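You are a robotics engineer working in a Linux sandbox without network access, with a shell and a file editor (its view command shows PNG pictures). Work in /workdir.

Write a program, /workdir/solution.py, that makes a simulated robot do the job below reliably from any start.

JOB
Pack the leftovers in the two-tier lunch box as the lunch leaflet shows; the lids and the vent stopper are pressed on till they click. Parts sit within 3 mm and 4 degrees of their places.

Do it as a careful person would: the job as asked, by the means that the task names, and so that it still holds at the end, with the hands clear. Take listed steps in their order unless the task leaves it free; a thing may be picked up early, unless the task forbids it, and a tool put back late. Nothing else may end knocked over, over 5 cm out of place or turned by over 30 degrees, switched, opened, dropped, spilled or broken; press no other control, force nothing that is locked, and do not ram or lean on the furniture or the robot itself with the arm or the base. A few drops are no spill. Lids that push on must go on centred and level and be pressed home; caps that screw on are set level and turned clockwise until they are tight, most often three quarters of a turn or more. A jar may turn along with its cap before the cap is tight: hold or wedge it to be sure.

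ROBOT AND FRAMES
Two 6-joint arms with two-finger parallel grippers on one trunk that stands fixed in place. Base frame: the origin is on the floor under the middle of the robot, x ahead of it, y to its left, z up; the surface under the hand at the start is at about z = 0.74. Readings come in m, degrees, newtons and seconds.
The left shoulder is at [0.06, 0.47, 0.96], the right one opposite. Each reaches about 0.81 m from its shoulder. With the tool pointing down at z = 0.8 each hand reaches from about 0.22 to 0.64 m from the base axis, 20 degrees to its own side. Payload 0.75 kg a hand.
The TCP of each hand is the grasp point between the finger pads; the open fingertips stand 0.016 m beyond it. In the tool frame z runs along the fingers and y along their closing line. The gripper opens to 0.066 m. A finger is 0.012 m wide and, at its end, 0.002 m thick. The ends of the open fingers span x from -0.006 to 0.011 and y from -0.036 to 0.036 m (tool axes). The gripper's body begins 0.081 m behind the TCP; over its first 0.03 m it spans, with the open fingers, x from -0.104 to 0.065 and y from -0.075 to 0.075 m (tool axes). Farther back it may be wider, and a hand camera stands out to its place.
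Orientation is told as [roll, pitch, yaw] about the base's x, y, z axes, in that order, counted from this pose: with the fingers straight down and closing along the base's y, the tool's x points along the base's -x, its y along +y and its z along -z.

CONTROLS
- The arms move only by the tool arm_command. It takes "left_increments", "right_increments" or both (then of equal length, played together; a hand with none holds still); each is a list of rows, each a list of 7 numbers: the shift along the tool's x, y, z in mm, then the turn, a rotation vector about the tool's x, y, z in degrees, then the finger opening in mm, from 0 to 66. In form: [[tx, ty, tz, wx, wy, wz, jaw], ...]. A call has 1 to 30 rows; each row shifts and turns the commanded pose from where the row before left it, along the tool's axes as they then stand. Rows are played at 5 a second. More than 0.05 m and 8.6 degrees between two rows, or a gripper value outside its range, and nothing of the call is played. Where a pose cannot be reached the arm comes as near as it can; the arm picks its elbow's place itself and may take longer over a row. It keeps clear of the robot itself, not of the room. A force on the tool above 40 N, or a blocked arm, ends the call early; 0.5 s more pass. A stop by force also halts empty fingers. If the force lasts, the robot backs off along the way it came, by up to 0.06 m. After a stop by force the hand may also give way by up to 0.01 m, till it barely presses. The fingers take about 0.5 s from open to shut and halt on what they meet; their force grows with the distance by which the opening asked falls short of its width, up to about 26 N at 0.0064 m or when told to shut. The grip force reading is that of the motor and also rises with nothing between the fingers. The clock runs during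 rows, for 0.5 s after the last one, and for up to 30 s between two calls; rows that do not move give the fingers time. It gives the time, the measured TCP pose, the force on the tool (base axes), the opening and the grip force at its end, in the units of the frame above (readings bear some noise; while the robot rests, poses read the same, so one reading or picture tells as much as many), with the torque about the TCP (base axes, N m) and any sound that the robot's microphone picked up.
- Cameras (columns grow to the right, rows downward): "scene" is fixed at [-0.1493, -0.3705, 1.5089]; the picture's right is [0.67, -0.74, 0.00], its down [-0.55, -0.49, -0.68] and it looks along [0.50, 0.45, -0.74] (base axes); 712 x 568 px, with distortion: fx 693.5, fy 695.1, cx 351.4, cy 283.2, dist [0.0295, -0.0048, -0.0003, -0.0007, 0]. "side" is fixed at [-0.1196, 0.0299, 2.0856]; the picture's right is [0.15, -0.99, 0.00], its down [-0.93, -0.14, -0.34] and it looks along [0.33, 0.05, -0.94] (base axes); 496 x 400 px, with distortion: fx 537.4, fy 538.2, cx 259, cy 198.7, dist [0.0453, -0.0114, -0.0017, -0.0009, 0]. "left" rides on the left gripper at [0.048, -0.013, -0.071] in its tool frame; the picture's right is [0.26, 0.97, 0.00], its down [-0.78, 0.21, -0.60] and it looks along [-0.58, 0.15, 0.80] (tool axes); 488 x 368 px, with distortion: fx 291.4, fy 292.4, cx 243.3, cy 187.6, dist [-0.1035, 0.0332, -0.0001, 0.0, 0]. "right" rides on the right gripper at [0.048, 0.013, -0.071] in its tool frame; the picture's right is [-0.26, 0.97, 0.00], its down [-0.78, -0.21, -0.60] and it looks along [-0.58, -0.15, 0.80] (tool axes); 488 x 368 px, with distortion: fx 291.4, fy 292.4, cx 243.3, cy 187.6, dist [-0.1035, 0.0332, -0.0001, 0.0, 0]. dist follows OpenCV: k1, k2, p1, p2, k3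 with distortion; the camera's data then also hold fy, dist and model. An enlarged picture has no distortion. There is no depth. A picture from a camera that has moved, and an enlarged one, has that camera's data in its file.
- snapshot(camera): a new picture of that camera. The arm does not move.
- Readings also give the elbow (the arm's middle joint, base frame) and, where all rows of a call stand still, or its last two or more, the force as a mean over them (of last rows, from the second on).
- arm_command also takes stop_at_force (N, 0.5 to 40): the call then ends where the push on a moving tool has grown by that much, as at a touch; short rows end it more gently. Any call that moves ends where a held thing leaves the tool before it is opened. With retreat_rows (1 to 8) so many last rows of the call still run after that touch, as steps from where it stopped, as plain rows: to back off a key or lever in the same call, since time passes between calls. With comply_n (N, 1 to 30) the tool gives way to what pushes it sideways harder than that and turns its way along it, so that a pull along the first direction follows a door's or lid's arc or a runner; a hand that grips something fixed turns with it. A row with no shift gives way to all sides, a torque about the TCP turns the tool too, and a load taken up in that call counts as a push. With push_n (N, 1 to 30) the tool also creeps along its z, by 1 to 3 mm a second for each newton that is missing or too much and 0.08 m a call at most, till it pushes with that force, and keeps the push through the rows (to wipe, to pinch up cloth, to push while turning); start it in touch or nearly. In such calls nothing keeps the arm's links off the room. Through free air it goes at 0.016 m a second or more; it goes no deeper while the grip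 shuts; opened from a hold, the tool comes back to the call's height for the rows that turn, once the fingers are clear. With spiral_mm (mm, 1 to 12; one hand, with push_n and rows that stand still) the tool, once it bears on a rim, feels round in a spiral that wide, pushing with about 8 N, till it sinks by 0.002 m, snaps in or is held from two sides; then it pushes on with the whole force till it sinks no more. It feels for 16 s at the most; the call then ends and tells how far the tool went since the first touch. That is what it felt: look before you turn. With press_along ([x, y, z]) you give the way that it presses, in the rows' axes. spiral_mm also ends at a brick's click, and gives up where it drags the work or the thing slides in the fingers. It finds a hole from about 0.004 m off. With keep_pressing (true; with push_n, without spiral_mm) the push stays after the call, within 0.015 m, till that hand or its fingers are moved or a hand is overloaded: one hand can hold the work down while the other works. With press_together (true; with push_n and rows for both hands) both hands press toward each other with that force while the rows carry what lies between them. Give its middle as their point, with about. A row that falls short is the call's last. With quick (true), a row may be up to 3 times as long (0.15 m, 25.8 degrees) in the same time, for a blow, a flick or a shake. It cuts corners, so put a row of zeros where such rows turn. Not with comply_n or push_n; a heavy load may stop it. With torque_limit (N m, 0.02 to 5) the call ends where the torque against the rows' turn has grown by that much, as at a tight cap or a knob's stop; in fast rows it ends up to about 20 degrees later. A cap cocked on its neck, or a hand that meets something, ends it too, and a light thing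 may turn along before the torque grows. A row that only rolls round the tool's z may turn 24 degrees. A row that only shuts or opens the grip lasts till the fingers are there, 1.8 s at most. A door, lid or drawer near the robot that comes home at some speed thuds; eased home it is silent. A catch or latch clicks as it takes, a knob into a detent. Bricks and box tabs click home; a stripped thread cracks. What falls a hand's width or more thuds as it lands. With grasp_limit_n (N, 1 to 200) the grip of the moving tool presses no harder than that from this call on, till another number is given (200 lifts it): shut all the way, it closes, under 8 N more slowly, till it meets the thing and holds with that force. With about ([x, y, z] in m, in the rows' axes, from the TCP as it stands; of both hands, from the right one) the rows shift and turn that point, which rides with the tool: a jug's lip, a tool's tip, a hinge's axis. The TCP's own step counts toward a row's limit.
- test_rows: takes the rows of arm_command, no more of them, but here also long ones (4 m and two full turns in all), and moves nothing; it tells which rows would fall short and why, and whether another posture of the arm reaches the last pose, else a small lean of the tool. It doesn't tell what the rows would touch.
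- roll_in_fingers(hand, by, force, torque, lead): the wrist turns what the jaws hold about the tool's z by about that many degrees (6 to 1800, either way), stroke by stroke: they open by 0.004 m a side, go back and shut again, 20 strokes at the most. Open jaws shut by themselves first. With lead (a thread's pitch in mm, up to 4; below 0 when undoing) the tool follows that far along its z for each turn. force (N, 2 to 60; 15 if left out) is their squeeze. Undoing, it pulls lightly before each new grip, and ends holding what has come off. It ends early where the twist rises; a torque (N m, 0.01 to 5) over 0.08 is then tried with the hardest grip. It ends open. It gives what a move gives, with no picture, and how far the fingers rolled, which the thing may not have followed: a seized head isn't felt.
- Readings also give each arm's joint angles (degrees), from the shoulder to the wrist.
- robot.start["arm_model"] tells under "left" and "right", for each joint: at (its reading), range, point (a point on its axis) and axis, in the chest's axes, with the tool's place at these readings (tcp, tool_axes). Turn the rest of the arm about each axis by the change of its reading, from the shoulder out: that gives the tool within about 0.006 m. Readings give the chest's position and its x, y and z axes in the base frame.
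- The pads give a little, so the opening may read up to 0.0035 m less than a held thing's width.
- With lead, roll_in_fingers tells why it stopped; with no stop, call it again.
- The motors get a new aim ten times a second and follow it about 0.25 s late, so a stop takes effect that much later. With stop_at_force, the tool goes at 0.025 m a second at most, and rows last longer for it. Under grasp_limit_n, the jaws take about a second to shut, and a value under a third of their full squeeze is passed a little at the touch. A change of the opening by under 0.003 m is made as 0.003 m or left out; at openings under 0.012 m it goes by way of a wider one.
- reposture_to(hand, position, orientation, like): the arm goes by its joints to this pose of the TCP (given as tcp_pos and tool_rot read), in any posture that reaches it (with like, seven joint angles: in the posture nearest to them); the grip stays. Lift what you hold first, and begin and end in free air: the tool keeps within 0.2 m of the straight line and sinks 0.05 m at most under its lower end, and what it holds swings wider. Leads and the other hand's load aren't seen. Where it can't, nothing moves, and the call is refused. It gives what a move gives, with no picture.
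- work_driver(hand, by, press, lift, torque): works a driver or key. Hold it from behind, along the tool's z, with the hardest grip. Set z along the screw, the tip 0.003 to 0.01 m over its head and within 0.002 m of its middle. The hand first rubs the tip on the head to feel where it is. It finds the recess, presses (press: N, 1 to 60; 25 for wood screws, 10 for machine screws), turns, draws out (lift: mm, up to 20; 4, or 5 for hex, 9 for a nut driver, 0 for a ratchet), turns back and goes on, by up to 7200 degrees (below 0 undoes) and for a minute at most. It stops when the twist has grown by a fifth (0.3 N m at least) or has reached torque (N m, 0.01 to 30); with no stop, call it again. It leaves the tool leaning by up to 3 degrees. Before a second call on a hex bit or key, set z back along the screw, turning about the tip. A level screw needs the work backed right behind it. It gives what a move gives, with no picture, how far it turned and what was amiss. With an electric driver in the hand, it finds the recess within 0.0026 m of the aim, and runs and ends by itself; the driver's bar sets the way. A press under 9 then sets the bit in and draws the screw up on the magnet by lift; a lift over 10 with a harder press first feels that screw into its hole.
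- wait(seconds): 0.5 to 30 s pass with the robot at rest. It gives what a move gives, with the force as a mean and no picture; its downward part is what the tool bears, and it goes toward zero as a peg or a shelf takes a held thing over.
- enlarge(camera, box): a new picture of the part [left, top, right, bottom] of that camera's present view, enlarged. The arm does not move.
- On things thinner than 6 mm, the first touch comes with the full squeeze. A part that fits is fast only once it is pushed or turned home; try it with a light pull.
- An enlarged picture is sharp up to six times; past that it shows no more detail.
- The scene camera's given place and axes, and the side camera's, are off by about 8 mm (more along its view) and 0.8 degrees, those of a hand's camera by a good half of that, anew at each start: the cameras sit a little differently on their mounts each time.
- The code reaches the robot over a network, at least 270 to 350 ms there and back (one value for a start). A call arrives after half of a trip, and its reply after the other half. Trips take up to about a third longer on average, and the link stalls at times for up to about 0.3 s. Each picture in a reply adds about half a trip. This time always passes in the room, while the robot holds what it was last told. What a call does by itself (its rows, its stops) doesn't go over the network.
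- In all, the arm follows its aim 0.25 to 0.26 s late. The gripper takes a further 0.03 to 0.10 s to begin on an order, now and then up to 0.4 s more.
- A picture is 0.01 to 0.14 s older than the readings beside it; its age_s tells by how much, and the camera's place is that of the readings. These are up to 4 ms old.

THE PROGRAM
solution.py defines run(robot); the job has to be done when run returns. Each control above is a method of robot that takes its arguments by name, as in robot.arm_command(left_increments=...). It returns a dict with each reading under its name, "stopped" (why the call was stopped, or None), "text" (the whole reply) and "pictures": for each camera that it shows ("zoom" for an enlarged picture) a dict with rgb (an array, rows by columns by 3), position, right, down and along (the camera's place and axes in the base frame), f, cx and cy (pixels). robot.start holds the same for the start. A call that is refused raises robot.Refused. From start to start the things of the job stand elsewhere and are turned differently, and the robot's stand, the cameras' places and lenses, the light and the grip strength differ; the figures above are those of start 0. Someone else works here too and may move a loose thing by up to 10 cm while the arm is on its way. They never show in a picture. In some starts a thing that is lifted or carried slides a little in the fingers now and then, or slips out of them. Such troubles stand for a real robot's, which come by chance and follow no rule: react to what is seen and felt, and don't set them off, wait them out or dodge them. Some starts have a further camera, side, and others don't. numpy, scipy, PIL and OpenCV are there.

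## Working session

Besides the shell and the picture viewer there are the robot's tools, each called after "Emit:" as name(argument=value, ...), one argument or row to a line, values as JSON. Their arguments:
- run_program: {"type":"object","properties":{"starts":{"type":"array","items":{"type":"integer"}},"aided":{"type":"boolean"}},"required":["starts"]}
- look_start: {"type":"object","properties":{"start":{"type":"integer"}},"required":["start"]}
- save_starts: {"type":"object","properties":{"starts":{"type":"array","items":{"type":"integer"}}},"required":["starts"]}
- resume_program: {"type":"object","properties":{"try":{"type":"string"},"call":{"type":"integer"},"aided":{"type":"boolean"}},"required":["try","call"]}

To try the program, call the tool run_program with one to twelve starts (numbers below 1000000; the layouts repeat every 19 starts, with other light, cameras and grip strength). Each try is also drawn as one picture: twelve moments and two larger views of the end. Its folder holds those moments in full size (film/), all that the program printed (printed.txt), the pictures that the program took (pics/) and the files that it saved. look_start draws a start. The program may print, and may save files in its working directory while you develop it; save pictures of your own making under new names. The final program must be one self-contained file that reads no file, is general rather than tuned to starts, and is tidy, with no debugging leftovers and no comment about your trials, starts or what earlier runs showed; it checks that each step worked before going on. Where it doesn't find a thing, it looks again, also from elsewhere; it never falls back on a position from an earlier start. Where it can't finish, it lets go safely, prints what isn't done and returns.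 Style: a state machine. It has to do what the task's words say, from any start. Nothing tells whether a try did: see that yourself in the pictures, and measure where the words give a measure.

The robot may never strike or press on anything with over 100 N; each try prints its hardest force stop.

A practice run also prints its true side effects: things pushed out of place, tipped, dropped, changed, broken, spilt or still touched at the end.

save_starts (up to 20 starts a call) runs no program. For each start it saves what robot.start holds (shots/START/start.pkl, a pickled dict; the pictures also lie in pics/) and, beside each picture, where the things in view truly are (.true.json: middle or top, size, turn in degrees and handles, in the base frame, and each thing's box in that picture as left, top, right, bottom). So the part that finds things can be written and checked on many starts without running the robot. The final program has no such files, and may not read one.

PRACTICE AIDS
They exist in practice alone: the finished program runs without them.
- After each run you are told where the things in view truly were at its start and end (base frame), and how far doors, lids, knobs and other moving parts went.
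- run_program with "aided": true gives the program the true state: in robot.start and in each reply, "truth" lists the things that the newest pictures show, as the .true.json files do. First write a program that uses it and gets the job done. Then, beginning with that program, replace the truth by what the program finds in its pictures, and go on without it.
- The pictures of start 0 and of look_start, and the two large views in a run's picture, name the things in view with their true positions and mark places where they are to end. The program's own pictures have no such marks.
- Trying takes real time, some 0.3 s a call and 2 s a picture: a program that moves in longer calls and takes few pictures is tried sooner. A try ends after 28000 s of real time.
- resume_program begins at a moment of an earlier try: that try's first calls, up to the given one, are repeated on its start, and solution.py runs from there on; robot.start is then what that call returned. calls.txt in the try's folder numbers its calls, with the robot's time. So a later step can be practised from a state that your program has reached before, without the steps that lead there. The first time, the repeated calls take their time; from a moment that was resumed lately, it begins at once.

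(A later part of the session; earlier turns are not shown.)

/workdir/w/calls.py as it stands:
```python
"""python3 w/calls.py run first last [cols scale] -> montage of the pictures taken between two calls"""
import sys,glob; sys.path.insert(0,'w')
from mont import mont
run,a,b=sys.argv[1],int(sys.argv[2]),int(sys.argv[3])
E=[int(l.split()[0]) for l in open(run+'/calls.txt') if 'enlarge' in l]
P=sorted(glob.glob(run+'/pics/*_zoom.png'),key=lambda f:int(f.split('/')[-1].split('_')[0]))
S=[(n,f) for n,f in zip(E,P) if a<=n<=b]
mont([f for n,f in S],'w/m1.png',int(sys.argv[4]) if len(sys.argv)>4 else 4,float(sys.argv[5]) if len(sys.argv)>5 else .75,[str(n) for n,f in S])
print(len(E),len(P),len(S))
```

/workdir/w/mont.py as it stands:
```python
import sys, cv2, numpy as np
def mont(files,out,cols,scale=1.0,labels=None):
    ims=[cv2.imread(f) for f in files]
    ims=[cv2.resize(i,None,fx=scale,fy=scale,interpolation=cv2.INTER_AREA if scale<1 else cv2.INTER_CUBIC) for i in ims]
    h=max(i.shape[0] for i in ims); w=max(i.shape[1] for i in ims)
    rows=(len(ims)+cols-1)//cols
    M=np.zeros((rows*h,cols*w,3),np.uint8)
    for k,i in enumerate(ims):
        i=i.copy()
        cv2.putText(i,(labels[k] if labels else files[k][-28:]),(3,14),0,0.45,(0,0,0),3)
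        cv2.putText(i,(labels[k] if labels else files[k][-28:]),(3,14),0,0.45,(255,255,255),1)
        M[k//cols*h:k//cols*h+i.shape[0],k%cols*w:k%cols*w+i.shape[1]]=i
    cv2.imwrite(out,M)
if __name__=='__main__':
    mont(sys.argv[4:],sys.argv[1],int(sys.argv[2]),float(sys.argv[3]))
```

```bash
cd /workdir && cat src/40_vision.py
```

```text
# ---------------------------------------------------------------- seeing

# For each colour, the ranges of hue (degrees), saturation and brightness: score 0, 1, 1, 0 at the four marks.
ANY = (-999, -998, 998, 999)
COLOURS = {
    "teal": ((140, 160, 200, 215), (0.12, 0.35, 2, 3), (0.03, 0.08, 2, 3)),
    "cream": ((34, 39, 90, 120), (0.03, 0.08, 0.28, 0.42), (0.25, 0.4, 2, 3)),
    "orange": ((5, 14, 28, 35), (0.48, 0.62, 2, 3), (0.1, 0.2, 2, 3)),
    "roast": ((5, 18, 39, 44), (0.3, 0.66, 2, 3), (0.05, 0.12, 2, 3)),
    "green": ((45, 58, 120, 150), (0.05, 0.2, 2, 3), (0.02, 0.06, 0.55, 0.8)),
    "rice": ((28, 36, 65, 90), (0.035, 0.1, 0.28, 0.42), (0.12, 0.25, 2, 3)),
    "sauce": ((38, 43, 65, 80), (0.2, 0.42, 2, 3), (0.25, 0.45, 2, 3)),
    "yellow": ((36, 43, 62, 75), (0.45, 0.62, 2, 3), (0.18, 0.32, 2, 3)),
    "pink": ((-55, -40, -8, 2), (0.25, 0.45, 2, 3), (0.15, 0.3, 2, 3)),
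    "purple": ((-70, -45, 0, 14), (0.12, 0.28, 2, 3), (0.02, 0.06, 0.5, 0.7)),
    "plain": (ANY, (-2, -1, 0.15, 0.36), (0.12, 0.25, 2, 3)),
    "black": (ANY, ANY, (-2, -1, 0.15, 0.45)),
    "amber": ((5, 14, 42, 55), (0.15, 0.6, 2, 3), (0.1, 0.2, 2, 3)),
    "brown": ((-20, 0, 80, 150), ANY, (0.02, 0.05, 2, 3)),
    "pale": ((20, 35, 120, 165), (-2, -1, 0.4, 0.6), (0.05, 0.12, 2, 3)),
    "maroon": ((-55, -40, 2, 18), (0.15, 0.35, 2, 3), (0.02, 0.06, 2, 3)),
}
# With only the box behind it, a thing is still told by a wider range when it glares or lies in deep shade. The cream
# tier is then followed by the bright line of its rim.
IN_THE_BOX = {"orange": "amber", "roast": "brown", "rice": "pale", "pink": "maroon", "cream": "rim"}
GAMMA = 2.2
# Further ranges for colours that glare or lie in the hand's shade.
OTHER_LIGHT = {
    "sauce": ((28, 33, 60, 70), (0.45, 0.55, 2, 3), (0.08, 0.15, 0.55, 0.65)),
    "purple": ((-70, -45, 25, 35), (0.22, 0.3, 0.62, 0.72), (0.02, 0.05, 0.3, 0.42)),
    "cream": (ANY, (-2, -1, 0.1, 0.2), (0.86, 0.94, 2, 3)),
    "orange": ((5, 14, 50, 58), (0.5, 0.65, 2, 3), (0.93, 0.97, 2, 3)),
    "amber": ((5, 14, 65, 75), (0.16, 0.3, 2, 3), (0.93, 0.97, 2, 3)),
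}


def sample(image, pixels, outside=0.0):
    pixels = np.asarray(pixels, np.float32)
    return cv2.remap(image, pixels[..., 0], pixels[..., 1], cv2.INTER_LINEAR, borderValue=outside)


def white_balance(pictures):
    """Gains that make the commonest near-grey of the pictures neutral."""
    pixels = np.vstack([picture["rgb"][::2, ::2].reshape(-1, 3) for picture in pictures]).astype(float)
    pixels = np.log(pixels[(pixels.max(1) < 245) & (pixels.min(1) > 60)])
    edges = np.arange(-0.18, 0.181, 0.006)
    counts = np.histogram2d(pixels[:, 0] - pixels[:, 1], pixels[:, 2] - pixels[:, 1], (edges, edges))[0]
    red, blue = np.unravel_index(ndimage.gaussian_filter(counts, 2).argmax(), counts.shape)
    return np.exp(-np.array([edges[red] + 0.003, 0.0, edges[blue] + 0.003])).astype(np.float32)


class View:
    """A picture of a hand camera, with the arm's readings at the time."""

    def __init__(self, arm, picture, things=()):
        self.arm, self.gap, self.things = arm, arm.gap, things
        self.rgb = cv2.GaussianBlur(picture["rgb"].astype(np.float32) / 255, (0, 0), 0.7)
        self.light = cv2.GaussianBlur((picture["rgb"].astype(np.float32) / 255) ** GAMMA, (0, 0), 0.7)
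        self.focus, self.middle = picture["f"], np.array([picture["cx"], picture["cy"]])
        self.q = arm.solve(camera_pose(picture) @ inverse(arm.mount), arm.q)
        self.load = arm.gravity(self.q)
        self.jitter = np.zeros(6)
        self.scores, self.known = {}, (None, None)
        self.hidden = np.zeros(self.rgb.shape[:2], np.float32)

    def hide_fingers(self):
        mount = inverse(self.arm.mount @ small_pose(self.arm.error[10:]))
        for sign in (1, -1):
            for lengths in ((0, 54), (52, 62, 68)):
                self.cover(self.pixels(apply(mount, finger(self.gap, sign, lengths))), 2)

    def cover(self, pixels, margin):
        hull = cv2.convexHull(np.clip(pixels, -9000, 9000).round().astype(np.int32))
        cv2.fillConvexPoly(self.hidden, hull, 1.0)
        cv2.polylines(self.hidden, [hull], True, 1.0, 2 * margin)

    def blocked(self, points, own):
        """Which points of the thing own lie behind other things."""
        behind = np.zeros(len(points), bool)
        for thing in self.things:
            if thing is own:
                continue
            ends = apply(inverse(thing.pose), np.vstack([points, self.camera[:3, 3]]))
            low, high, heights = ends.min(0), ends.max(0), ends @ DIRECTIONS.T
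            rise = heights[-1] - heights[:-1] + 1e-12
            for least, most, offsets in thing.kind.solids:
                if np.all(least < high) and np.all(most > low):
                    crossing = (offsets - heights[:-1]) / rise
                    enters, leaves = np.where(rise < 0, crossing, -9).max(1), np.where(rise > 0, crossing, 1).min(1)
                    behind |= (enters > 0.02) & (enters < leaves)
        return behind

    @property
    def camera(self):
        key = self.arm.error.tobytes() + self.jitter.tobytes()
        if key != self.known[0]:
            self.known = key, displaced(self.arm.true_camera(self.q, self.load, self.arm.error), self.jitter)
        return self.known[1]

    def pixels(self, local):
        return self.middle + self.focus * local[..., :2] / np.maximum(local[..., 2:], 1e-3)

    def project(self, points):
        return self.pixels(apply(inverse(self.camera), points))

    def gradient(self, points, normals):
        """By how many pixels a point moves along a normal in the picture, per metre along each base axis."""
        local = apply(inverse(self.camera), points)
        slant = (local[:, :2] * normals).sum(1) / local[:, 2]
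        return (np.c_[normals, -slant] * (self.focus / local[:, 2:])) @ self.camera[:3, :3].T

    @cached_property
    def hsv(self):
        # A channel that is nearly clipped says little about the cast, and bright colours come out paler.
        gains = 1 + (self.arm.balance - 1) * np.clip((1 - self.rgb) / 0.15, 0, 1)
        hue, saturation, value = cv2.split(cv2.cvtColor(self.rgb * gains, cv2.COLOR_RGB2HSV))
        return (hue + 90) % 360 - 90, saturation / (1.55 - 0.8 * value), value

    def score(self, colour):
        if colour not in self.scores:
            scores = [np.prod([np.interp(channel, marks, (0, 1, 1, 0)) for channel, marks in zip(self.hsv, ranges)], 0)
                      for ranges in (COLOURS[colour], OTHER_LIGHT.get(colour)) if ranges]
            self.scores[colour] = np.max(scores, 0).astype(np.float32)
        return self.scores[colour]


def outline(view, thing, spacing=4.0):
    """Model points along the outline of a thing in a view, with their pixels and outward normals."""
    kind, where = thing.kind, thing.pose
    hulls, found = [], [np.empty((0, 8))]
    for points in [RIM] if thing.colour == "rim" else kind.parts:
        local = apply(inverse(view.camera) @ where, points)
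        if local[:, 2].min() < 0.015:
            continue
        pixels = view.pixels(local)
        hull = cv2.convexHull(pixels.astype(np.float32), returnPoints=False).ravel()
        following = np.roll(hull, -1)
        sides = pixels[following] - pixels[hull]
        lengths = np.linalg.norm(sides, axis=1) + 1e-9
        normals = sides[:, ::-1] * (1, -1) / lengths[:, None]
        ends = np.cumsum(lengths)
        count = int(np.clip(ends[-1] / spacing, 24, 300))
        marks = (np.arange(count) + 0.5) * ends[-1] / count
        side = np.searchsorted(ends, marks)
        share = (1 - (ends[side] - marks) / lengths[side])[:, None]
        model = points[hull[side]] * (1 - share) + points[following[side]] * share
        found.append(np.c_[model, view.project(apply(where, model)), normals[side], np.full(count, len(hulls))])
        hulls.append((normals, (normals * pixels[hull]).sum(1)))
    found = np.vstack(found)
    for index, (normals, offsets) in enumerate(hulls):
        found = found[(found[:, 7] == index) | ((found[:, 3:5] @ normals.T - offsets).max(1) > 1.5)]
    found = found[found[:, 2] > kind.crest]
    if kind.glossy:
        slant = ((view.middle - found[:, 3:5]) * found[:, 5:7]).sum(1) / view.focus
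        facing = np.c_[found[:, 5:7], slant] @ view.camera[2, :3]
        found = found[(facing > -0.02) | (facing < -0.35)]
    return found[:, :3], found[:, 3:5], found[:, 5:7]


PLAIN_SHARE, BAND_CONTRAST = 0.25, 0.03


def steepness(light, edges, colour):
    """How fast lines of colour samples change across their edges; mere shading of the inner colour counts little."""
    change = np.gradient(light, axis=1)
    if colour == "cream":  # the lit rim is brighter than both the wall and what lies beyond
        return np.maximum(-change[..., 2], 0)
    rows = np.arange(len(light))[:, None]
    inner, outer = (light[rows, np.clip(edges[:, None] + span, 0, light.shape[1] - 1)].mean(1)
                    for span in (np.arange(-6, -1), np.arange(3, 8)))
    other = outer - inner * ((outer * inner).sum(1) / ((inner ** 2).sum(1) + 1e-9))[:, None]
    other /= np.linalg.norm(other, axis=1)[:, None] + 1e-9
    return np.maximum((change * other[:, None]).sum(2), 0) + PLAIN_SHARE * np.linalg.norm(change, axis=2)


def find_edges(view, colour, lines, steps, hidden, reach):
    """Along each line of pixels: how clearly a colour ends, and at which of the steps."""
    width = int(max(4, reach))
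    sums = np.cumsum(sample(view.score(colour), lines), 1)
    drop = (2 * sums[:, width:-width] - sums[:, :-2 * width] - sums[:, 2 * width:]) / width
    drop[hidden[:, width:-width]] = 0
    best = width + (drop * np.exp(-0.5 * (steps[width:-width] / reach) ** 2)).argmax(1)
    # The colours tell which edge it is; the steepest change of the picture tells just where it lies.
    slope = steepness(sample(view.light, lines), best, colour)
    return drop[np.arange(len(lines)), best - width], peaks(slope, steps, steps[best] + 0.25)


def find_bands(view, pixels, normals, steps, hidden, reach, breadth):
    """Likewise for a band of some breadth that is brighter than both its sides."""
    def rise(side):
        ends = [steps + side * np.maximum(breadth[:, None] / 2, 1.0) + ahead for ahead in (-0.75, 0.75)]
        before, after = (sample(view.rgb, pixels[:, None] + end[..., None] * normals[:, None]) for end in ends)
        return np.maximum(side * (before - after) / (before + after + 0.1), 0)

    band = np.sqrt((rise(-1) * rise(1)).max(2)) / BAND_CONTRAST
    band[hidden] = 0
    best = (np.sqrt(band) * np.exp(-0.5 * (steps / reach) ** 2)).argmax(1)
    return band[np.arange(len(band)), best], peaks(band, steps, steps[best])


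def peaks(curves, steps, guesses):
    weights = curves.astype(float) ** 4 * np.exp(-0.5 * (steps - guesses[:, None]) ** 2) + 1e-30
    return (weights * steps).sum(1) / weights.sum(1)


class Sighting:
    """The edges of one thing in one view, sought within reach pixels of where it is expected."""

    def __init__(self, view, thing, reach):
        self.view, self.thing, self.swell = view, thing, 0.0
        points, pixels, normals = outline(view, thing)
        span = 2 * reach + max(4, reach)
        steps = np.arange(-span, span + 1) / 2
        lines = pixels[:, None] + steps[:, None] * normals[:, None]
        self.seen, self.visible = 0.0, 0
        self.points, self.normals, self.offsets = points[:0], normals[:0], np.empty(0)
        hidden = ndimage.maximum_filter1d(sample(view.hidden, lines, 1.0) > 0.1, 7, 1) if len(points) else np.True_
        if hidden.all():
            return
        world = apply(thing.pose, points)
        if thing.colour == "rim":
            breadth = WALL * MM * np.linalg.norm(view.gradient(world, normals)[:, :2], axis=1)
            strength, shift = find_bands(view, pixels, normals, steps, hidden, reach, breadth)
        else:
            strength, shift = find_edges(view, thing.colour, lines, steps, hidden, reach)
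        visible = ~hidden[:, span] & ~view.blocked(world, thing)
        good = visible & (strength > 0.25)
        self.seen, self.visible = visible.mean(), visible.sum()
        self.points, self.normals = points[good], normals[good]
        self.offsets = (pixels[good] * normals[good]).sum(1) + shift[good]

    def misses(self):
        """Distance of each edge from the outline in pixels, the edge's place, and its pixels per metre there."""
        world = apply(self.thing.pose, self.points)
        miss = (self.view.project(world) * self.normals).sum(1) - self.offsets + self.swell
        return miss, world, self.view.gradient(world, self.normals)

    def noise(self, gradient, blur=1.0):
        return np.hypot(0.5 * blur, self.thing.kind.roughness * np.linalg.norm(gradient, axis=1).mean())

    def agreeing(self):
        """How many of the visible places on the outline have their edge close by."""
        if not len(self.points):
            return 0
        miss, _, gradient = self.misses()
        noise, miss = self.noise(gradient), miss - self.swell
        return int((np.abs(miss - np.clip(np.median(miss), -1.5 * noise, 1.5 * noise)) < 2.5 * noise).sum())


def displaced(a, twist):
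    """Pose a, shifted and turned about its own origin along the base axes."""
    return pose(a[:3, 3] + twist[:3], turn(twist[3:]) @ a[:3, :3])


class Belief:
    """By how much some things that move as one may be off their poses, along and about the axes of a frame."""

    def __init__(self, things, spread, frame=None):
        self.expected = {thing: thing.pose for thing in things}
        self.spread, self.offset = spread, np.zeros(6)
        self.frame = pose(things[0].middle) if frame is None else frame

    def move(self, step):
        self.offset = self.offset + step
        for thing, expected in self.expected.items():
            thing.pose = self.frame @ small_pose(self.offset) @ inverse(self.frame) @ expected


JITTER = np.r_[[0.3 * MM] * 3, [0.06 * DEG] * 3]


def adjust(sightings, beliefs, arms=(), blur=1.0, rounds=3):
    """Moves the things that have a belief, and the calibration of the arms, till the outlines lie on the edges."""
    sightings = [s for s in sightings if len(s.points) > 3]
    views = [view for view in dict.fromkeys(s.view for s in sightings) if view.arm in arms]
    views = views if len(views) > 1 else []
    owners = {thing: belief for belief in beliefs for thing in belief.expected}
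    columns, size = {}, 0
    for group, width in ((beliefs, 6), (arms, 16), (views, 6), (sightings, 1)):
        for member in group:
            columns[member] = np.arange(size, size + width)
            size += width
    for _ in range(rounds):
        spread, offset = np.ones(size), np.zeros(size)
        for belief in beliefs:
            spread[columns[belief]], offset[columns[belief]] = belief.spread, belief.offset
        for arm in arms:
            spread[columns[arm]], offset[columns[arm]] = arm.spread, arm.error - arm.expected
        for view in views:
            spread[columns[view]], offset[columns[view]] = JITTER, view.jitter
        levers = {view: view.arm.camera_levers(view.q, view.load) for view in {s.view for s in sightings}}
        normal, pull = np.zeros((size, size)), np.zeros(size)
        for s in sightings:
            miss, world, gradient = s.misses()
            noise = s.noise(gradient, blur)
            spread[columns[s]], offset[columns[s]] = noise, s.swell
            parts = {s: np.ones((len(miss), 1))}
            if s.thing in owners:
                belief = owners[s.thing]
                pivot, axes = apply(belief.frame, belief.offset[:3]), belief.frame[:3, :3]
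                parts[belief] = np.c_[gradient @ axes, np.cross(world - pivot, gradient) @ axes]
            moved = -np.c_[gradient, np.cross(world - s.view.camera[:3, 3], gradient)]
            if s.view in views:
                parts[s.view] = moved
            if s.view.arm in arms:
                parts[s.view.arm] = moved @ levers[s.view]
            jacobian, index = np.hstack(list(parts.values())), np.concatenate([columns[member] for member in parts])
            # Neighbouring edges err alike, so a long outline counts for less than its length.
            weight = min(1.0, 3 / np.sqrt(len(miss))) / (noise ** 2 + 0.5 * miss ** 2)
            normal[np.ix_(index, index)] += jacobian.T @ (jacobian * weight[:, None])
            pull[index] += jacobian.T @ (weight * miss)
        spread = np.maximum(spread, 1e-9)
        step = -spread * np.linalg.solve(normal * np.outer(spread, spread) + np.eye(size),
                                         pull * spread + offset / spread)
        for belief in beliefs:
            belief.move(step[columns[belief]])
        for arm in arms:
            arm.error = arm.error + step[columns[arm]]
        for view in views:
            view.jitter += step[columns[view]]
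        for s in sightings:
            s.swell += step[columns[s]][0]


def leeway(shift, height=0.0, yaw=0.0, tilt=0.0):
    """Spread of a pose from mm and degrees."""
    return np.r_[shift * MM, shift * MM, height * MM, tilt * DEG, tilt * DEG, yaw * DEG]


def agreement(sightings):
    """Share of the visible outline that lies on edges, and how many whole outlines are visible."""
    return (sum(s.agreeing() for s in sightings) / max(1, sum(s.visible for s in sightings)),
            sum(s.seen for s in sightings))


def fit(thing, views, spread, reaches=(12, 6, 3, 3), frame=None):
    """Draws a thing onto its edges and returns the agreement."""
    beliefs = [Belief([thing], spread, frame)]
    for reach in reaches:
        sightings = [Sighting(view, thing, reach) for view in views]
        adjust(sightings, beliefs, blur=max(1.0, reach / 3), rounds=2)
    return agreement(sightings)


def patches(views, kind, rest, middle, radius, covers=(), cover_score=0.0):
    """Places near middle where the views show a patch of a kind's colour and shape, the clearest first.

    Where the things in covers stand, the colour is taken to match by cover_score.
    """
    points = apply(rest, kind.points)
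    size = np.ptp(points[:, :2], axis=0)
    cell = float(np.clip(np.sqrt(size.prod()) / 16, 2 * MM, 10 * MM))
    half = int(norm(size) / 2 / cell) + 5
    ticks = np.arange(-int(radius / cell) - half, int(radius / cell) + half + 1) * cell
    wide = np.linalg.norm(points[:, :2], axis=1)
    level = points[wide > 0.97 * wide.max(), 2]
    grid = np.stack(np.meshgrid(middle[0] + ticks, middle[1] + ticks, middle[2] + (level.mean() + level.max()) / 2),
                    -1)[:, :, 0]
    colour, weight = np.zeros((2, *grid.shape[:2]), np.float32)
    for view in views:
        ray = view.camera[:3, 3] - grid
        steep = np.clip(3 * (ray[..., 2] / np.linalg.norm(ray, axis=2) - 0.45), 0, 1).astype(np.float32)
        pixels = view.project(grid)
        clear = steep * (1 - sample(view.hidden, pixels, 1.0))
        colour += clear * sample(view.score(kind.colour), pixels)
        weight += clear
    known = (weight > 0.05).astype(np.float32)
    colour = known * colour / np.maximum(weight, 0.05)
    for thing in covers:
        corners = (thing.points[:, :2] - grid[0, 0, :2]) / cell
        cv2.fillConvexPoly(colour, cv2.convexHull(corners.round().astype(np.int32)), cover_score)
    yaws = np.arange(0, kind.period, max(4 * DEG, 3 * cell / size.max())) if kind.period else np.zeros(1)
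    responses = []
    for yaw in yaws:
        inner = np.zeros((2 * half + 1,) * 2, np.uint8)
        corners = (points @ turn(UP * yaw).T)[:, :2] / cell + half
        cv2.fillConvexPoly(inner, cv2.convexHull(corners.round().astype(np.int32)), 1)
        ring = cv2.dilate(inner, cv2.getStructuringElement(cv2.MORPH_ELLIPSE, (9, 9))) - inner
        means = []
        for mask in (inner, ring):
            kernel = (mask / mask.sum()).astype(np.float32)
            share = cv2.filter2D(known, -1, kernel)
            means.append((cv2.filter2D(colour, -1, kernel) / np.maximum(share, 0.01), share))
        responses.append((means[0][0] - means[1][0]) * np.clip(2 * np.minimum(means[0][1], means[1][1]) - 0.2, 0, 1))
    response = np.max(responses, 0)
    peak = (response == ndimage.maximum_filter(response, int(max(size.min(), 25 * MM) / cell) | 1)) & (response > 0.15)
    peak &= np.linalg.norm(grid[..., :2] - middle[:2], axis=2) <= radius
    order = sorted(zip(*np.nonzero(peak)), key=lambda at: -response[at])
    return [flat_pose(*grid[at][:2], middle[2], yaws[np.argmax([r[at] for r in responses])]) @ rest for at in order]
```

```bash
cd /workdir && awk '$2>1000 && $2<1420' runs/036_start1043/calls.txt | grep enlarge | awk '{printf "%s(%d) ",$1,$2}'; echo; a=$(awk '$2>1040{print $1; exit}' runs/036_start1043/calls.txt); b=$(awk '$2>1330{print $1; exit}' runs/036_start1043/calls.txt); python3 w/calls.py runs/036_start1043 $a $b 6 0.55
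```

```text
545(1001) 565(1042) 566(1043) 568(1050) 570(1053) 588(1089) 589(1090) 611(1108) 613(1111) 629(1137) 631(1143) 633(1150) 636(1160) 638(1163) 640(1168) 642(1171) 645(1183) 647(1190) 649(1195) 652(1206) 654(1209) 656(1214) 658(1218) 671(1251) 673(1258) 675(1263) 678(1270) 680(1277) 682(1282) 685(1293) 687(1296) 689(1301) 691(1304) 702(1327) 704(1330) 720(1363) 721(1364) 723(1371) 725(1374) 748(1419) 
255 255 33
```

View /workdir/w/m1.png

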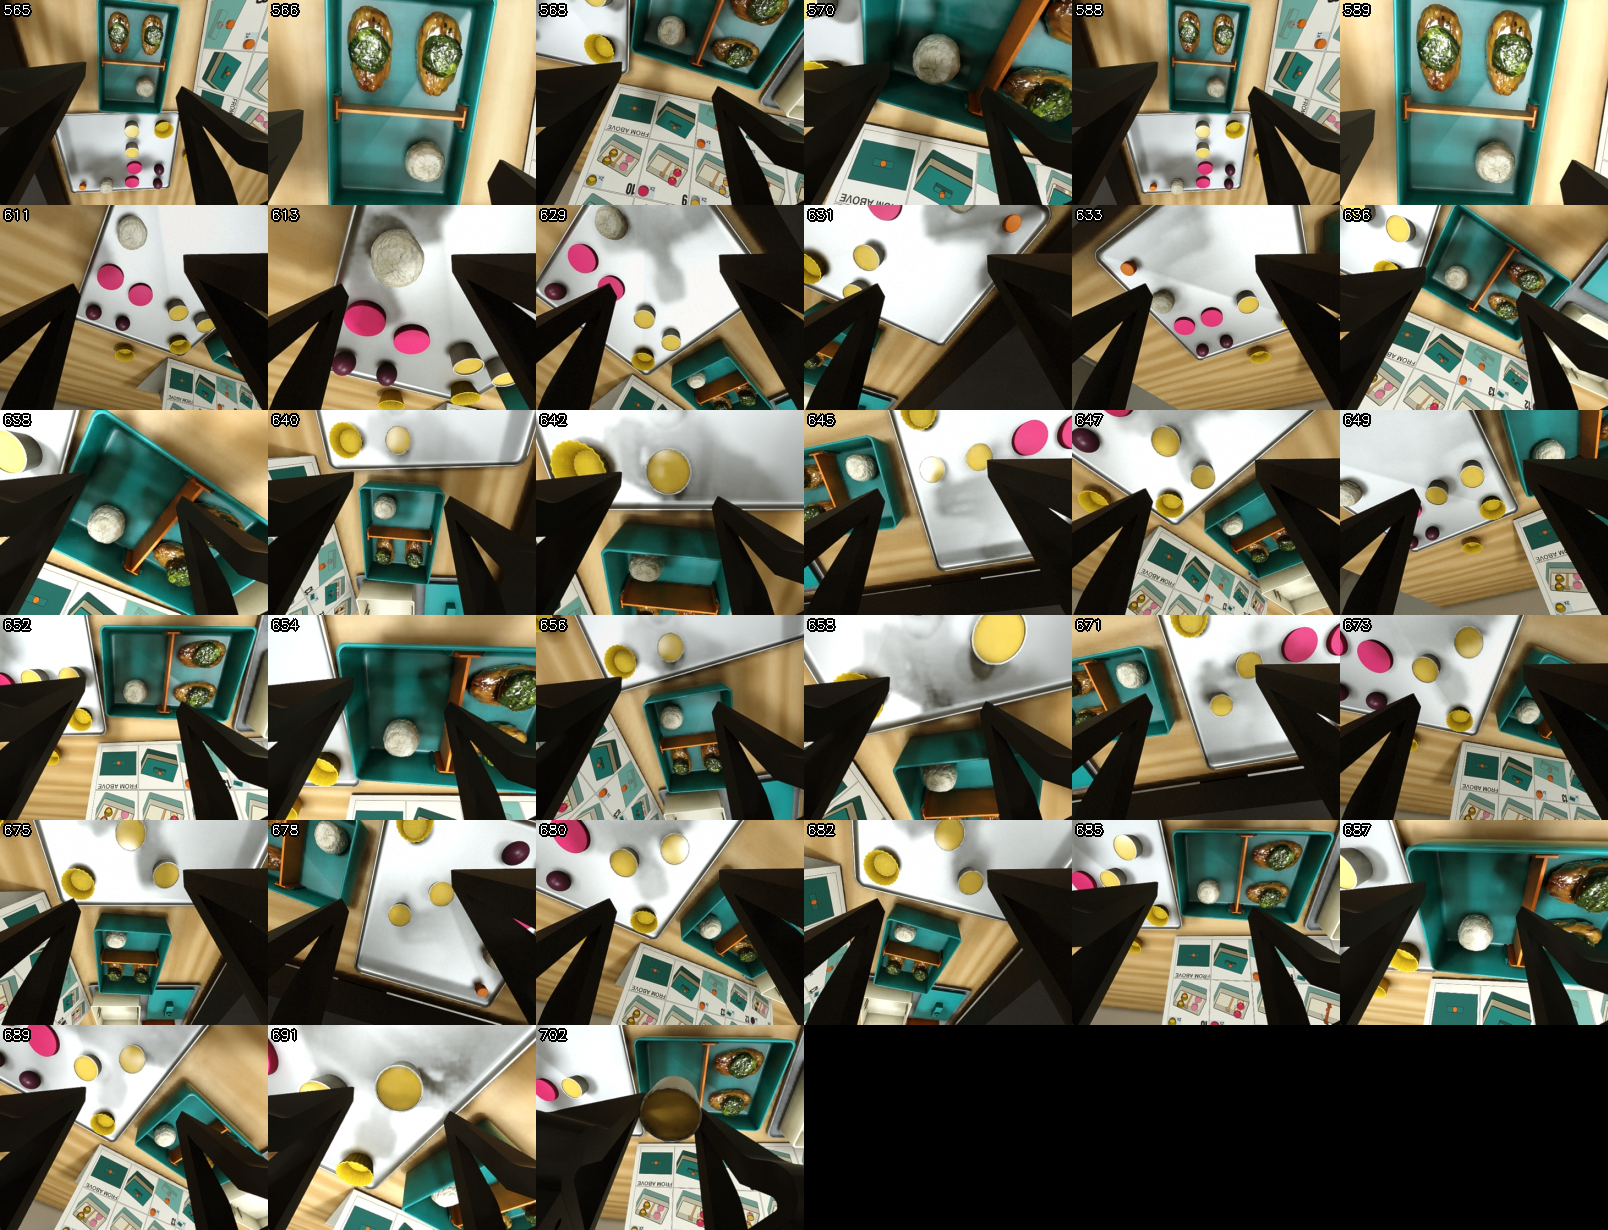

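```bash
cd /workdir && sed -n 608,636p runs/036_start1043/calls.txt | tr '\n' ';'; echo; cat src/30_shapes.py
```

```text
608 1103.8 s test_rows;609 1104.2 s test_rows;610 1107.7 s arm_command;611 1108.0 s enlarge;612 1111.1 s arm_command;613 1111.4 s enlarge;614 1113.2 s arm_command;615 1115.2 s arm_command;616 1117.7 s arm_command;617 1120.5 s arm_command;618 1122.8 s arm_command;619 1125.7 s arm_command;620 1127.8 s arm_command;621 1128.9 s reposture_to;622 1130.2 s arm_command;623 1132.8 s arm_command;624 1133.9 s arm_command;625 1134.3 s test_rows;626 1134.7 s test_rows;627 1135.1 s test_rows;628 1137.6 s arm_command;629 1137.9 s enlarge;630 1142.6 s arm_command;631 1143.0 s enlarge;632 1149.7 s arm_command;633 1150.1 s enlarge;634 1155.5 s arm_command;635 1159.6 s arm_command;636 1160.0 s enlarge;


# ---------------------------------------------------------------- shapes (sizes are given in mm)

def rings(*profile, count=32):
    """Points of a round body from (radius, height) pairs."""
    angles = np.arange(count) * 2 * np.pi / count
    return MM * np.vstack([np.c_[r * np.cos(angles), r * np.sin(angles), np.full(count, z)] for r, z in profile])


def block(length, width, bottom, top, corner=0.1):
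    """Points of an upright block with rounded corners."""
    arcs = rings((1000, 0), (1000, 0), count=16) @ turn(UP * np.pi / 16).T
    points = arcs * corner + np.sign(arcs) * (length / 2 - corner, width / 2 - corner, 0)
    points[:, 2] = np.repeat((bottom, top), 16)
    return points * MM


def ball(radius, height):
    angles = np.linspace(-80, 80, 13) * DEG
    return rings(*zip(radius * np.cos(angles), height / 2 * (1 + np.sin(angles))))


def lump(contour, *profile):
    """Points of a body from its contour and (scale, height) pairs."""
    return MM * np.vstack([np.c_[np.multiply(contour, scale), np.full(len(contour), z)] for scale, z in profile])


def basin(length, width, floor, top, wall):
    """Walls and bottom of an open box. The bottom is set low, since fingers may come near it."""
    return [block(length, width, floor - 6, floor - FLOOR_SLACK / MM),
            *(block(wall, width, 0, top) + (side * (length - wall) / 2 * MM, 0, 0) for side in (1, -1)),
            *(block(length, wall, 0, top) + (0, side * (width - wall) / 2 * MM, 0) for side in (1, -1))]


def finger(gap, side, lengths=(0, 38), play=0.0, across=2):
    """Points across the two faces of a finger in the tool frame, at some lengths behind its tip."""
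    return MM * np.array([(x, side * (gap / 2 / MM + y), 16 - h) for h in lengths
                          for x in np.linspace(-1.0 - 0.325 * h, np.interp(h, (0, 54, 64), (9.3, 20.4, 30)), across)
                          for y in (0.083 * h - 0.15, min(0.1 + 0.424 * h, 29) + play)])


@lru_cache(maxsize=32)
def hand_points(gap):
    """Points on the hand in the tool frame, and the room that each of them needs."""
    fingers = np.vstack([finger(gap, side, lengths, 1.2, across) for side in (1, -1)
                         for lengths, across in ((range(0, 20, 2), 2), (range(20, 82, 3), 4))])
    palm = product(np.linspace(-102, 63, 20), np.linspace(-73, 73, 18), (-83,))
    back = product((-102, -20, 63), (-73, 0, 73), (-125,))
    camera = product((53, 60), np.linspace(-24, 24, 7), (-64,))
    body = np.vstack([np.multiply([*palm, *back, *camera], MM), rings((58, -200), count=8)])
    return np.vstack([fingers, body]), np.r_[np.zeros(len(fingers)), np.full(len(body), 6 * MM)]


FLOOR_SLACK = 4 * MM
TIP = np.array([4.0, 0.0, 16.0]) * MM  # midway between the ends of the fingers, in the tool frame
DIRECTIONS = np.vstack([UP, -UP, rings(*((1000 * np.cos(a), 1000 * np.sin(a)) for a in np.arange(-2, 3) * 30 * DEG),
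                                       count=16)])
SLIGHT, MODERATE, STEEP = (0, 10, 20), (0, 10, 20, 28), (0, 10, 20, 28, 36, 44)


class Hold:
    """How a kind of thing is gripped: its width, the squeeze in N, and tool poses in the thing's frame."""

    def __init__(self, width, squeeze, centre, depth, pitches, rolls=(0,), yaws=(0,), lowest=2.0, sway=0.0,
                 spare=14, sink=0.0):
        self.width, self.squeeze, self.grips, self.tolls = width * MM, squeeze, [], []
        self.sway = sway * DEG  # how far it may tilt in the fingers, where that can be seen
        self.opening = min(WIDE_OPEN, self.width + spare * MM)
        self.sink = sink * MM  # how much deeper it is taken where a fingertip may brush the ground
        pitches, rolls = (sorted({a * sign for a in angles for sign in (1, -1)}) for angles in (pitches, rolls))
        for angles in product(yaws, pitches, rolls):
            self.add(centre, depth, tool_rotation(*np.radians(angles)), lowest)

    def add(self, centre, depth, rotation, lowest=2.0, toll=0.0):
        """The fingers end depth beyond the centre, but stay lowest above the underside. A weak grip costs a toll."""
        tips = np.vstack([finger(self.width + 6 * MM, side, (0,)) for side in (1, -1)]) - TIP
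        spare = centre[2] - lowest + (tips @ rotation[2]).min() / MM
        reach = UP * min(depth, spare / -rotation[2, 2]) * MM
        self.grips.append(pose(np.multiply(centre, MM) + rotation @ (reach - TIP), rotation))
        self.tolls.append(toll)


class Press:
    """How a part is pressed home: the fingertips, gap apart, bear on its top. It stands proud till it clicks."""

    def __init__(self, top, gap, proud):
        self.gap, self.proud, self.grips = gap * MM, proud * MM, []
        for pitch in (4, -4, 12, -12, 20, -20):
            rotation = tool_rotation(0.0, pitch * DEG)
            corner = TIP - (5 * MM * np.sign(rotation[2, 0]), 0, 0)
            self.grips.append(pose(top * MM * UP - rotation @ corner, rotation))


class Kind:
    """Look and size of one kind of thing. Its frame stands on the middle of its underside."""

    def __init__(self, name, colour, parts, period=None, roughness=0.1, solids=None, floor=None, hold=None,
                 press=None, lying=False, crest=-1, glossy=False):
        self.name, self.colour, self.hold, self.press = name, colour, hold, press
        self.parts = parts if isinstance(parts, list) else [parts]  # convex bodies that show in its colour
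        self.points = np.vstack(self.parts)
        self.period = period  # turn after which it looks the same; None if it is round
        self.roughness = roughness * MM  # how far its outline strays from the model
        self.crest = crest * MM  # height from which on its outline stands out from its shadow
        self.glossy = glossy  # its sides lose their colour when they are seen at a slant
        self.floor = floor and floor * MM  # height at which things stand in it
        self.bodies = solids or self.parts  # convex bodies that make it up
        self.solids = [(points.min(0), points.max(0), (points @ DIRECTIONS.T).max(0)) for points in self.bodies]
        self.bulk = np.vstack(self.bodies)
        self.size = np.r_[2 * np.abs(self.bulk[:, :2]).max(0), self.bulk[:, 2].max()]
        self.middle = UP * self.size[2] / 2
        self.rests = [np.eye(4)]
        if lying:
            self.rests.append(pose((0, self.size[2] / 2, self.size[1] / 2), turn((np.pi / 2, 0, 0))))
        # Moves that leave it looking the same.
        self.twins = [flat_pose(0, 0, 0, yaw) for yaw in np.arange(0, 2 * np.pi - DEG, period or 15 * DEG)]
        if lying and period:
            self.twins += [twin @ pose(2 * self.middle, turn((np.pi, 0, 0))) for twin in self.twins]

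    @cached_property
    def footprint(self):
        """Points on and within its outline as seen from above."""
        hull = cv2.convexHull(self.bulk[:, :2].astype(np.float32))
        grid = product(*(np.linspace(-0.499, 0.499, int(size / (18 * MM)) + 2) * size for size in self.size[:2]))
        points = np.array([*hull[:, 0], *(point for point in grid if cv2.pointPolygonTest(hull, point, False) > 0)])
        return np.c_[points, np.zeros(len(points))]


class Thing:
    def __init__(self, kind, where):
        self.kind, self.pose = kind, where
        self.packed = self.inspected = False
        self.elusive = False  # it was missed from close by, but found in its place from farther off

    @property
    def colour(self):
        return IN_THE_BOX.get(self.kind.colour, self.kind.colour) if self.packed else self.kind.colour

    @property
    def upturned(self):
        return self.kind is STOPPER and self.pose[2, 2] < -0.5

    @property
    def middle(self):
        return apply(self.pose, self.kind.middle)

    @property
    def points(self):
        return apply(self.pose, self.kind.bulk)


# ---------------------------------------------------------------- the things of the job

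FIRM, GENTLE = 200, 4
FLANGE = MM * np.array([(x, side * (10 - bevel), z) for bevel, z in ((2, 0), (0, 4.5), (0, 31.5), (2, 36))
                        for x in (57.5, 61.5 - bevel) for side in (1, -1)])
CHICKEN_CONTOUR = [(35.2, 0), (33.8, 7), (26.9, 12.9), (18.6, 18.3), (5.9, 19.3), (-6.1, 19.4), (-18.7, 18.3),
                   (-28.3, 13.5), (-32.6, 6.7), (-34.6, 0), (-34.6, -7.2), (-30.4, -14.5), (-19.9, -19.5),
                   (-6.5, -20.8), (5.9, -19.2), (17, -16.8), (26.5, -12.8), (33.6, -7)]
CHICKEN_WAIST = (-2.4, -0.6, 10.5)
SHEET = MM * np.array([(x, y, z) for x, z in ((0, 4), (148, 261)) for y in (-210, 210)])
SHEET_FOOT = block(195, 420, 0, 3) + (97.5 * MM, 0, 0)

WALL = 2.5
RIM = block(196 - WALL, 130 - WALL, 54, 54, 7 - WALL / 2)  # the middle line of a tier's rim
LOWER_TIER = Kind("lower tier", "teal", block(196, 130, 0, 54, 7), np.pi, 0.3, basin(196, 130, 4, 54, WALL), 4,
                  crest=53)
UPPER_TIER = Kind("upper tier", "cream", block(196, 130, 6, 54, 7), np.pi, 0.3, basin(196, 130, 10, 54, WALL), 10,
                  Hold(WALL, FIRM, (0, 63.75, 36), 3, SLIGHT, yaws=(0, 180), sway=3), crest=53)
BOX_LID = Kind("lid", "teal", block(196, 130, 9, 12, 2), np.pi, 0.2,
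               [block(196, 130, 0, 12), block(70, 22, 12, 30), rings((8.5, 30), (8.5, 36.5))],
               hold=Hold(22, FIRM, (0, 0, 20), 5, SLIGHT, lowest=14.5, sway=2), press=Press(12, 27, 3.5), crest=11)
DIVIDER = Kind("divider", "orange", [block(117, 3, 0.2, 35.8), FLANGE, FLANGE * (-1, 1, 1)], np.pi, 0.3,
               hold=Hold(3, FIRM, (-28, 0, 22), 3, SLIGHT, sway=1), lying=True, glossy=True)
CHICKEN = Kind("chicken piece", "roast", lump(CHICKEN_CONTOUR, (0.75, 0), (1, 7), (1, 14), (0.8, 19), (0.5, 22)),
               2 * np.pi, 0.45,
               hold=Hold(40, GENTLE, CHICKEN_WAIST, 6, SLIGHT, (0, 7, 14), (0, 180), spare=10, sink=1.2))
SPINACH = Kind("spinach clump", "green", rings((11, 0), (15.3, 4), (17, 9.5), (14.5, 14), (8, 16)), roughness=0.8,
               hold=Hold(33, GENTLE, (0, 0, 8), 5, STEEP, (0, 7), lowest=3))
RICE = Kind("rice ball", "rice", rings((15, 0), (19.8, 6), (20.7, 14), (19.8, 22), (16, 30), (8, 32)), roughness=0.7,
            hold=Hold(42, GENTLE, (0, 0, 17), 4, STEEP, (0, 7)))
POT = Kind("sauce pot", "sauce", rings((17.8, 25.9), (17.8, 26)), solids=[rings((19, 0), (19, 26))],
           hold=Hold(38, 7, (0, 0, 18), 2, STEEP))
POT_LID = Kind("pot lid", "pink", rings((22.5, 0), (22.5, 11)), hold=Hold(45, 7, (0, 0, 6), 3, MODERATE),
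               press=Press(11, 0, 1.2))
SEALED_POT = Kind("closed pot", "pink", rings((22.5, 19), (22.5, 30)), hold=Hold(45, 7, (0, 0, 24.5), 3, STEEP),
                  solids=[*POT.bodies, rings((22.5, 19), (22.5, 30))])
CUP = Kind("fluted cup", "yellow", rings((24.5, 22.9), (24.5, 23)), roughness=0.3,
           solids=[rings((17.5, 0), (24.5, 23))], hold=Hold(49, GENTLE, (0, 0, 21), 6, STEEP))
PLUM = Kind("plum", "purple", ball(15.3, 30), hold=Hold(31, GENTLE, (0, 0, 15), 2, STEEP))
STOPPER = Kind("vent stopper", "orange", [rings((10.5, 7.5), (10.5, 18), (9.5, 19)), rings((3.6, 0), (5, 2), (5, 8))],
               hold=Hold(21, 7, (0, 0, 13), 3, STEEP, lowest=8.5), press=Press(19, 0, 1.3), lying=True)
TRAY = Kind("tray", "plain", block(319, 289, 6, 10, 17), np.pi, 1.0, basin(319, 289, 4, 10, 9), 4)
MAT = Kind("mat", "plain", block(322, 300, 6, 10, 17), np.pi, 1.0, basin(322, 300, 4, 10, 9), 4)
LEAFLET = Kind("leaflet", "plain", [SHEET, SHEET_FOOT], 2 * np.pi, 1.0, [np.vstack([SHEET, SHEET_FOOT])])
DECK = Kind("deck", "black", block(344, 1200, 0, 833))
COVERS, FIXTURES = (UPPER_TIER, BOX_LID), (TRAY, MAT, LEAFLET, DECK)

# What lies on its side is stood up with the tool leaning one way before and the other way after.
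for lean in (38 * DEG, 52 * DEG):
    for side in (1, -1):
        STOPPER.hold.add((0, 0, 13), 3, tool_rotation(0.0, side * lean), 8.5)
        DIVIDER.hold.add((59.4, side * (2.9 + 5.2 * np.cos(lean)), 22), 0, tool_rotation(np.pi / 2, side * lean))

# The stopper's head is gripped alike either way up.
HEAD, HEAD_HEIGHT = 13.25 * MM * UP, 11.5 * MM
TURNED_OVER = pose(2 * HEAD, turn((np.pi, 0, 0)))
STOPPER.hold.grips += [TURNED_OVER @ grip for grip in STOPPER.hold.grips]
STOPPER.hold.tolls *= 2

# Close to a wall or to the robot's body, a chicken piece is only just held by fingers that lean farther over.
for heading, lean, side in product((0, 180), (0, 10, -10, 20, -20), (1, -1)):
    CHICKEN.hold.add(CHICKEN_WAIST, 6, tool_rotation(*np.radians((heading, lean, side * 17))), toll=1.0)
    CHICKEN.hold.add(CHICKEN_WAIST, 6, tool_rotation(*np.radians((heading, lean, side * 20))), 1.2, toll=5.0)

# A plum in its cup can only be pinched above the rim.
for lean in (0, 8, -8, 16, -16):
    PLUM.hold.add((0, 0, 21.3 + 0.04 * abs(lean)), 0, tool_rotation(0.0, lean * DEG), toll=5.0)
```

```bash
cd /workdir && cat w/series.py; cat w/par.sh; ls -t w/*.py | head -12; cat dev/rec.py; cat runs/036_start1043/pics/005_zoom.json
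```

```text
"""Offline replay of look series saved by dev/j.py."""
from data import *
KINDS={k.name:k for k in [*INVENTORY,DECK,SEALED_POT]}
def thing_of(p):
    t=Thing(KINDS[p[0]],p[1].copy()); t.packed,_,t.inspected=p[2:5]; return t
class Run:
    def __init__(s,run):
        s.run=run; s.start,s.log=pickle.load(open(run+'/log.pkl','rb')); s.series=pickle.load(open(run+'/series.pkl','rb'))
        s.files=[f for f in sorted(glob.glob(run+'/pics/*.png'),key=lambda f:int(os.path.basename(f).split('_')[0])) if not os.path.basename(f).startswith('000')]
        r=R(); r.start=s.start; s.robot=r; s.arms={k:Arm(r,k) for k in('left','right')}
    def pic(s,i):
        f=s.files[i-1]; j=json.load(open(f[:-3]+'json')); j['rgb']=cv2.imread(f)[:,:,::-1].copy(); return j
    def setup(s,S):
        arm=s.arms[S['side']]
        for k,v in S['arm'].items(): setattr(arm,k,np.copy(v) if v.ndim else float(v))
        sc=Scene(); sc.things[:]=[thing_of(p) for p in S['things']]; sc.missing=[]
        arm.load,arm.held=(Thing(KINDS[S['load'][0]],np.eye(4)),S['load'][1].copy()) if S['load'] else (None,None)
        e=Eyes(s.robot,sc); T=sc.things
        s.box=T[S['box']] if S['box'] is not None else None; s.thing=arm.load or (T[S['thing']] if S['thing'] is not None else None)
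        return arm,sc,e,{T[i]:d for i,d in S['doubts'].items()}
    def replay(s,S,error=None,doubts=None):
        arm,sc,e,d=s.setup(S); e.begin(arm,doubts(s,d) if doubts else d,S['error'] if error is None else error)
        for l in S['looks']:
            arm.q,arm.gap=l['q'],l['gap']; e.picture=lambda a,part=None: s.pic(l['pic']); e.look(); yield e,l
def true_pose(truth,t,near=None):
    kind=POT if t.kind is SEALED_POT else t.kind
    c=[u for u in truth or [] if KN.get(u['name']) is kind]
    if not c: return None
    u=min(c,key=lambda u:norm(np.array(u['centre'])-t.middle))
    if norm(np.array(u['centre'])-t.middle)>.03: return None
    yaw=u['yaw']*DEG+(np.pi/2 if kind is DIVIDER else 0)
    yaw=yaw_of(t.pose)+wrap(yaw-yaw_of(t.pose),np.pi) if kind.period else yaw_of(t.pose)
    return flat_pose(*u['centre'][:2],u['centre'][2]-kind.size[2]/2,yaw)
#!/bin/bash
# par.sh script args... : runs script on the args split over two processes
export OMP_NUM_THREADS=1 OPENBLAS_NUM_THREADS=1; s=$1; shift; A=("$@"); n=$(( (${#A[@]}+1)/2 ))
python3 $s ${A[@]:0:$n} > w/o1 2>&1 & python3 $s ${A[@]:$n} > w/o2 2>&1; wait; cat w/o1 w/o2
w/lib.py
w/ed2.py
w/t86.py
w/t85.py
w/sim.py
w/t84.py
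w/calls.py
w/t83.py
w/t82.py
w/t81.py
w/t80.py
w/t79.py
import pickle, time as _time
LIMITS=[3200,5400]
class Recorder:
    def __init__(s,robot):
        s._r=robot; s.start=robot.start; s.Refused=robot.Refused; s.log=[]; s.n=0; s.pics=0; s.truth=robot.start.get('truth'); s.t0=_time.time(); s.series=[]; s.saves=[]
    def __getattr__(s,name):
        def call(**k):
            if s.n>LIMITS[0] or _time.time()-s.t0>LIMITS[1]: raise SystemError('dev cap')
            try: r=getattr(s._r,name)(**k)
            except s.Refused as e: dbg('  REFUSED',name,e); raise
            s.n+=1; s.pics+=bool(r.get('pictures'))
            if r.get('truth'): s.truth=r['truth']
            s.log.append((name,k,{a:b for a,b in r.items() if a!='pictures'},bool(r.get('pictures'))))
            return r
        return call
    def save(s): pickle.dump((s.start,s.log),open('log.pkl','wb')); pickle.dump(s.series,open('series.pkl','wb')); pickle.dump(s.saves,open('saves.pkl','wb'))
LOGF=open('dev.txt','w')
def dbg(*a):
    print(*a,file=LOGF,flush=True)
np.set_printoptions(precision=2,suppress=True,linewidth=220)
def run(robot):
    robot=Recorder(robot)
    try: exp(robot)
    finally: robot.save()
{"position": [0.3587, -0.2478, 1.1447], "right": [0.2417, 0.9663, -0.0887], "down": [0.9314, -0.2054, 0.3004], "along": [0.272, -0.1552, -0.9497], "f": 268.6, "cx": 243.2, "cy": 187.9, "age_s": 0.022}
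```

Emit:
save_starts(
  starts=[1043,1036,1040],
)

```text
shots/1043: start.pkl, pics/000_scene.true.json, pics/000_right.true.json, pics/000_left.true.json, pics/000_side.true.json
shots/1036: start.pkl, pics/000_scene.true.json, pics/000_right.true.json, pics/000_left.true.json, pics/000_side.true.json
shots/1040: start.pkl, pics/000_scene.true.json, pics/000_right.true.json, pics/000_left.true.json, pics/000_side.true.json
```

```bash
cd /workdir && cat w/data.py; grep -l "rough_calibration" w/*.py | tr '\n' ' '; ls runs/*/series.pkl | wc -l
```

```text
import sys,pickle,json,glob,os; sys.path.insert(0,'/workdir/w')
from lib import *
from plot import *
np.set_printoptions(precision=2,suppress=True,linewidth=220)
class R:
    def test_rows(s,**k): return {"text":"ok"}
def pictures(run):
    """start, arms, list of (side, picture dict, reply, kwargs, call index)"""
    st,log=pickle.load(open(run+'/log.pkl','rb')); r=R(); r.start=st; arms={s:Arm(r,s) for s in('left','right')}
    files=[f for f in sorted(glob.glob(run+'/pics/*.png'),key=lambda f:int(os.path.basename(f).split('_')[0])) if not os.path.basename(f).startswith('000')]; out=[]; last=st; n=0
    for i,(name,k,rep,p) in enumerate(log):
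        if 'left_tcp_pos' in rep: last=rep
        if p:
            f=files[n]; n+=1; j=json.load(open(f[:-3]+'json')); j['rgb']=cv2.imread(f)[:,:,::-1].copy(); j['file']=f; j['truth']=rep.get('truth'); out.append((k['camera'],j,last,k,i))
    return st,arms,out
KN={'lower lunch box tier':LOWER_TIER,'upper lunch box tier':UPPER_TIER,'divider':DIVIDER,'leftover chicken piece':CHICKEN,'leftover spinach clump':SPINACH,'rice ball':RICE,'sauce pot':POT,'fluted cup':CUP,'small plum':PLUM}
def truth_things(tr):
    return [Thing(KN[t['name']],flat_pose(*t['centre'][:2],t['foot_top_z'][0],t['yaw']*DEG+(np.pi/2 if t['name']=='divider' else 0))) for t in tr if t['name'] in KN and not t['tilt']]
def views_of(run,full=True,mount=True):
    st,arms,P=pictures(run); V=[]
    for s,a in arms.items():
        pp=[p for p in P if p[0]==s and (not full or p[3].get('box')==[0,0,488,368])]
        if pp: a.balance=white_balance([p[1] for p in pp[:8]])
        if pp and mount: a.take(pp[5][2]); a.fs=calibrate_mount(a,[p[1] for p in pp[:6]])
        for _,j,rep,k,i in pp: a.take(rep); v=View(a,j); v.hide_fingers(); v.file=j['file']; v.truth=j['truth']; v.index=i; V.append(v)
    return st,arms,V
def draw(v,things,scale=1.0,sight=(),hid=True):
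    im=(v.rgb[:,:,::-1]**.8*255).astype(np.uint8).copy()
    if hid: im[v.hidden>0]//=2; im[v.hidden>0,0]+=50
    im=cv2.resize(im,None,fx=scale,fy=scale,interpolation=cv2.INTER_CUBIC)
    for t in things:
        for p in outline(v,t)[1]:
            if abs(p).max()<2000: cv2.circle(im,tuple(int(round(x)) for x in ((p+.5)*scale-.5)*8),int(8*.9),(0,0,255),-1,cv2.LINE_AA,3)
    for s in sight:
        if s.view is v and len(s.points):
            px=v.project(apply(s.thing.pose,s.points)); e=px+s.normals*(s.offsets-(px*s.normals).sum(1))[:,None]
            for p in e: cv2.circle(im,tuple(int(round(x)) for x in ((p+.5)*scale-.5)*8),int(8*.7),(255,0,0),-1,cv2.LINE_AA,3)
    return im
w/boot.py w/lib.py w/t1.py w/t13.py w/t15.py w/t23.py 74
```

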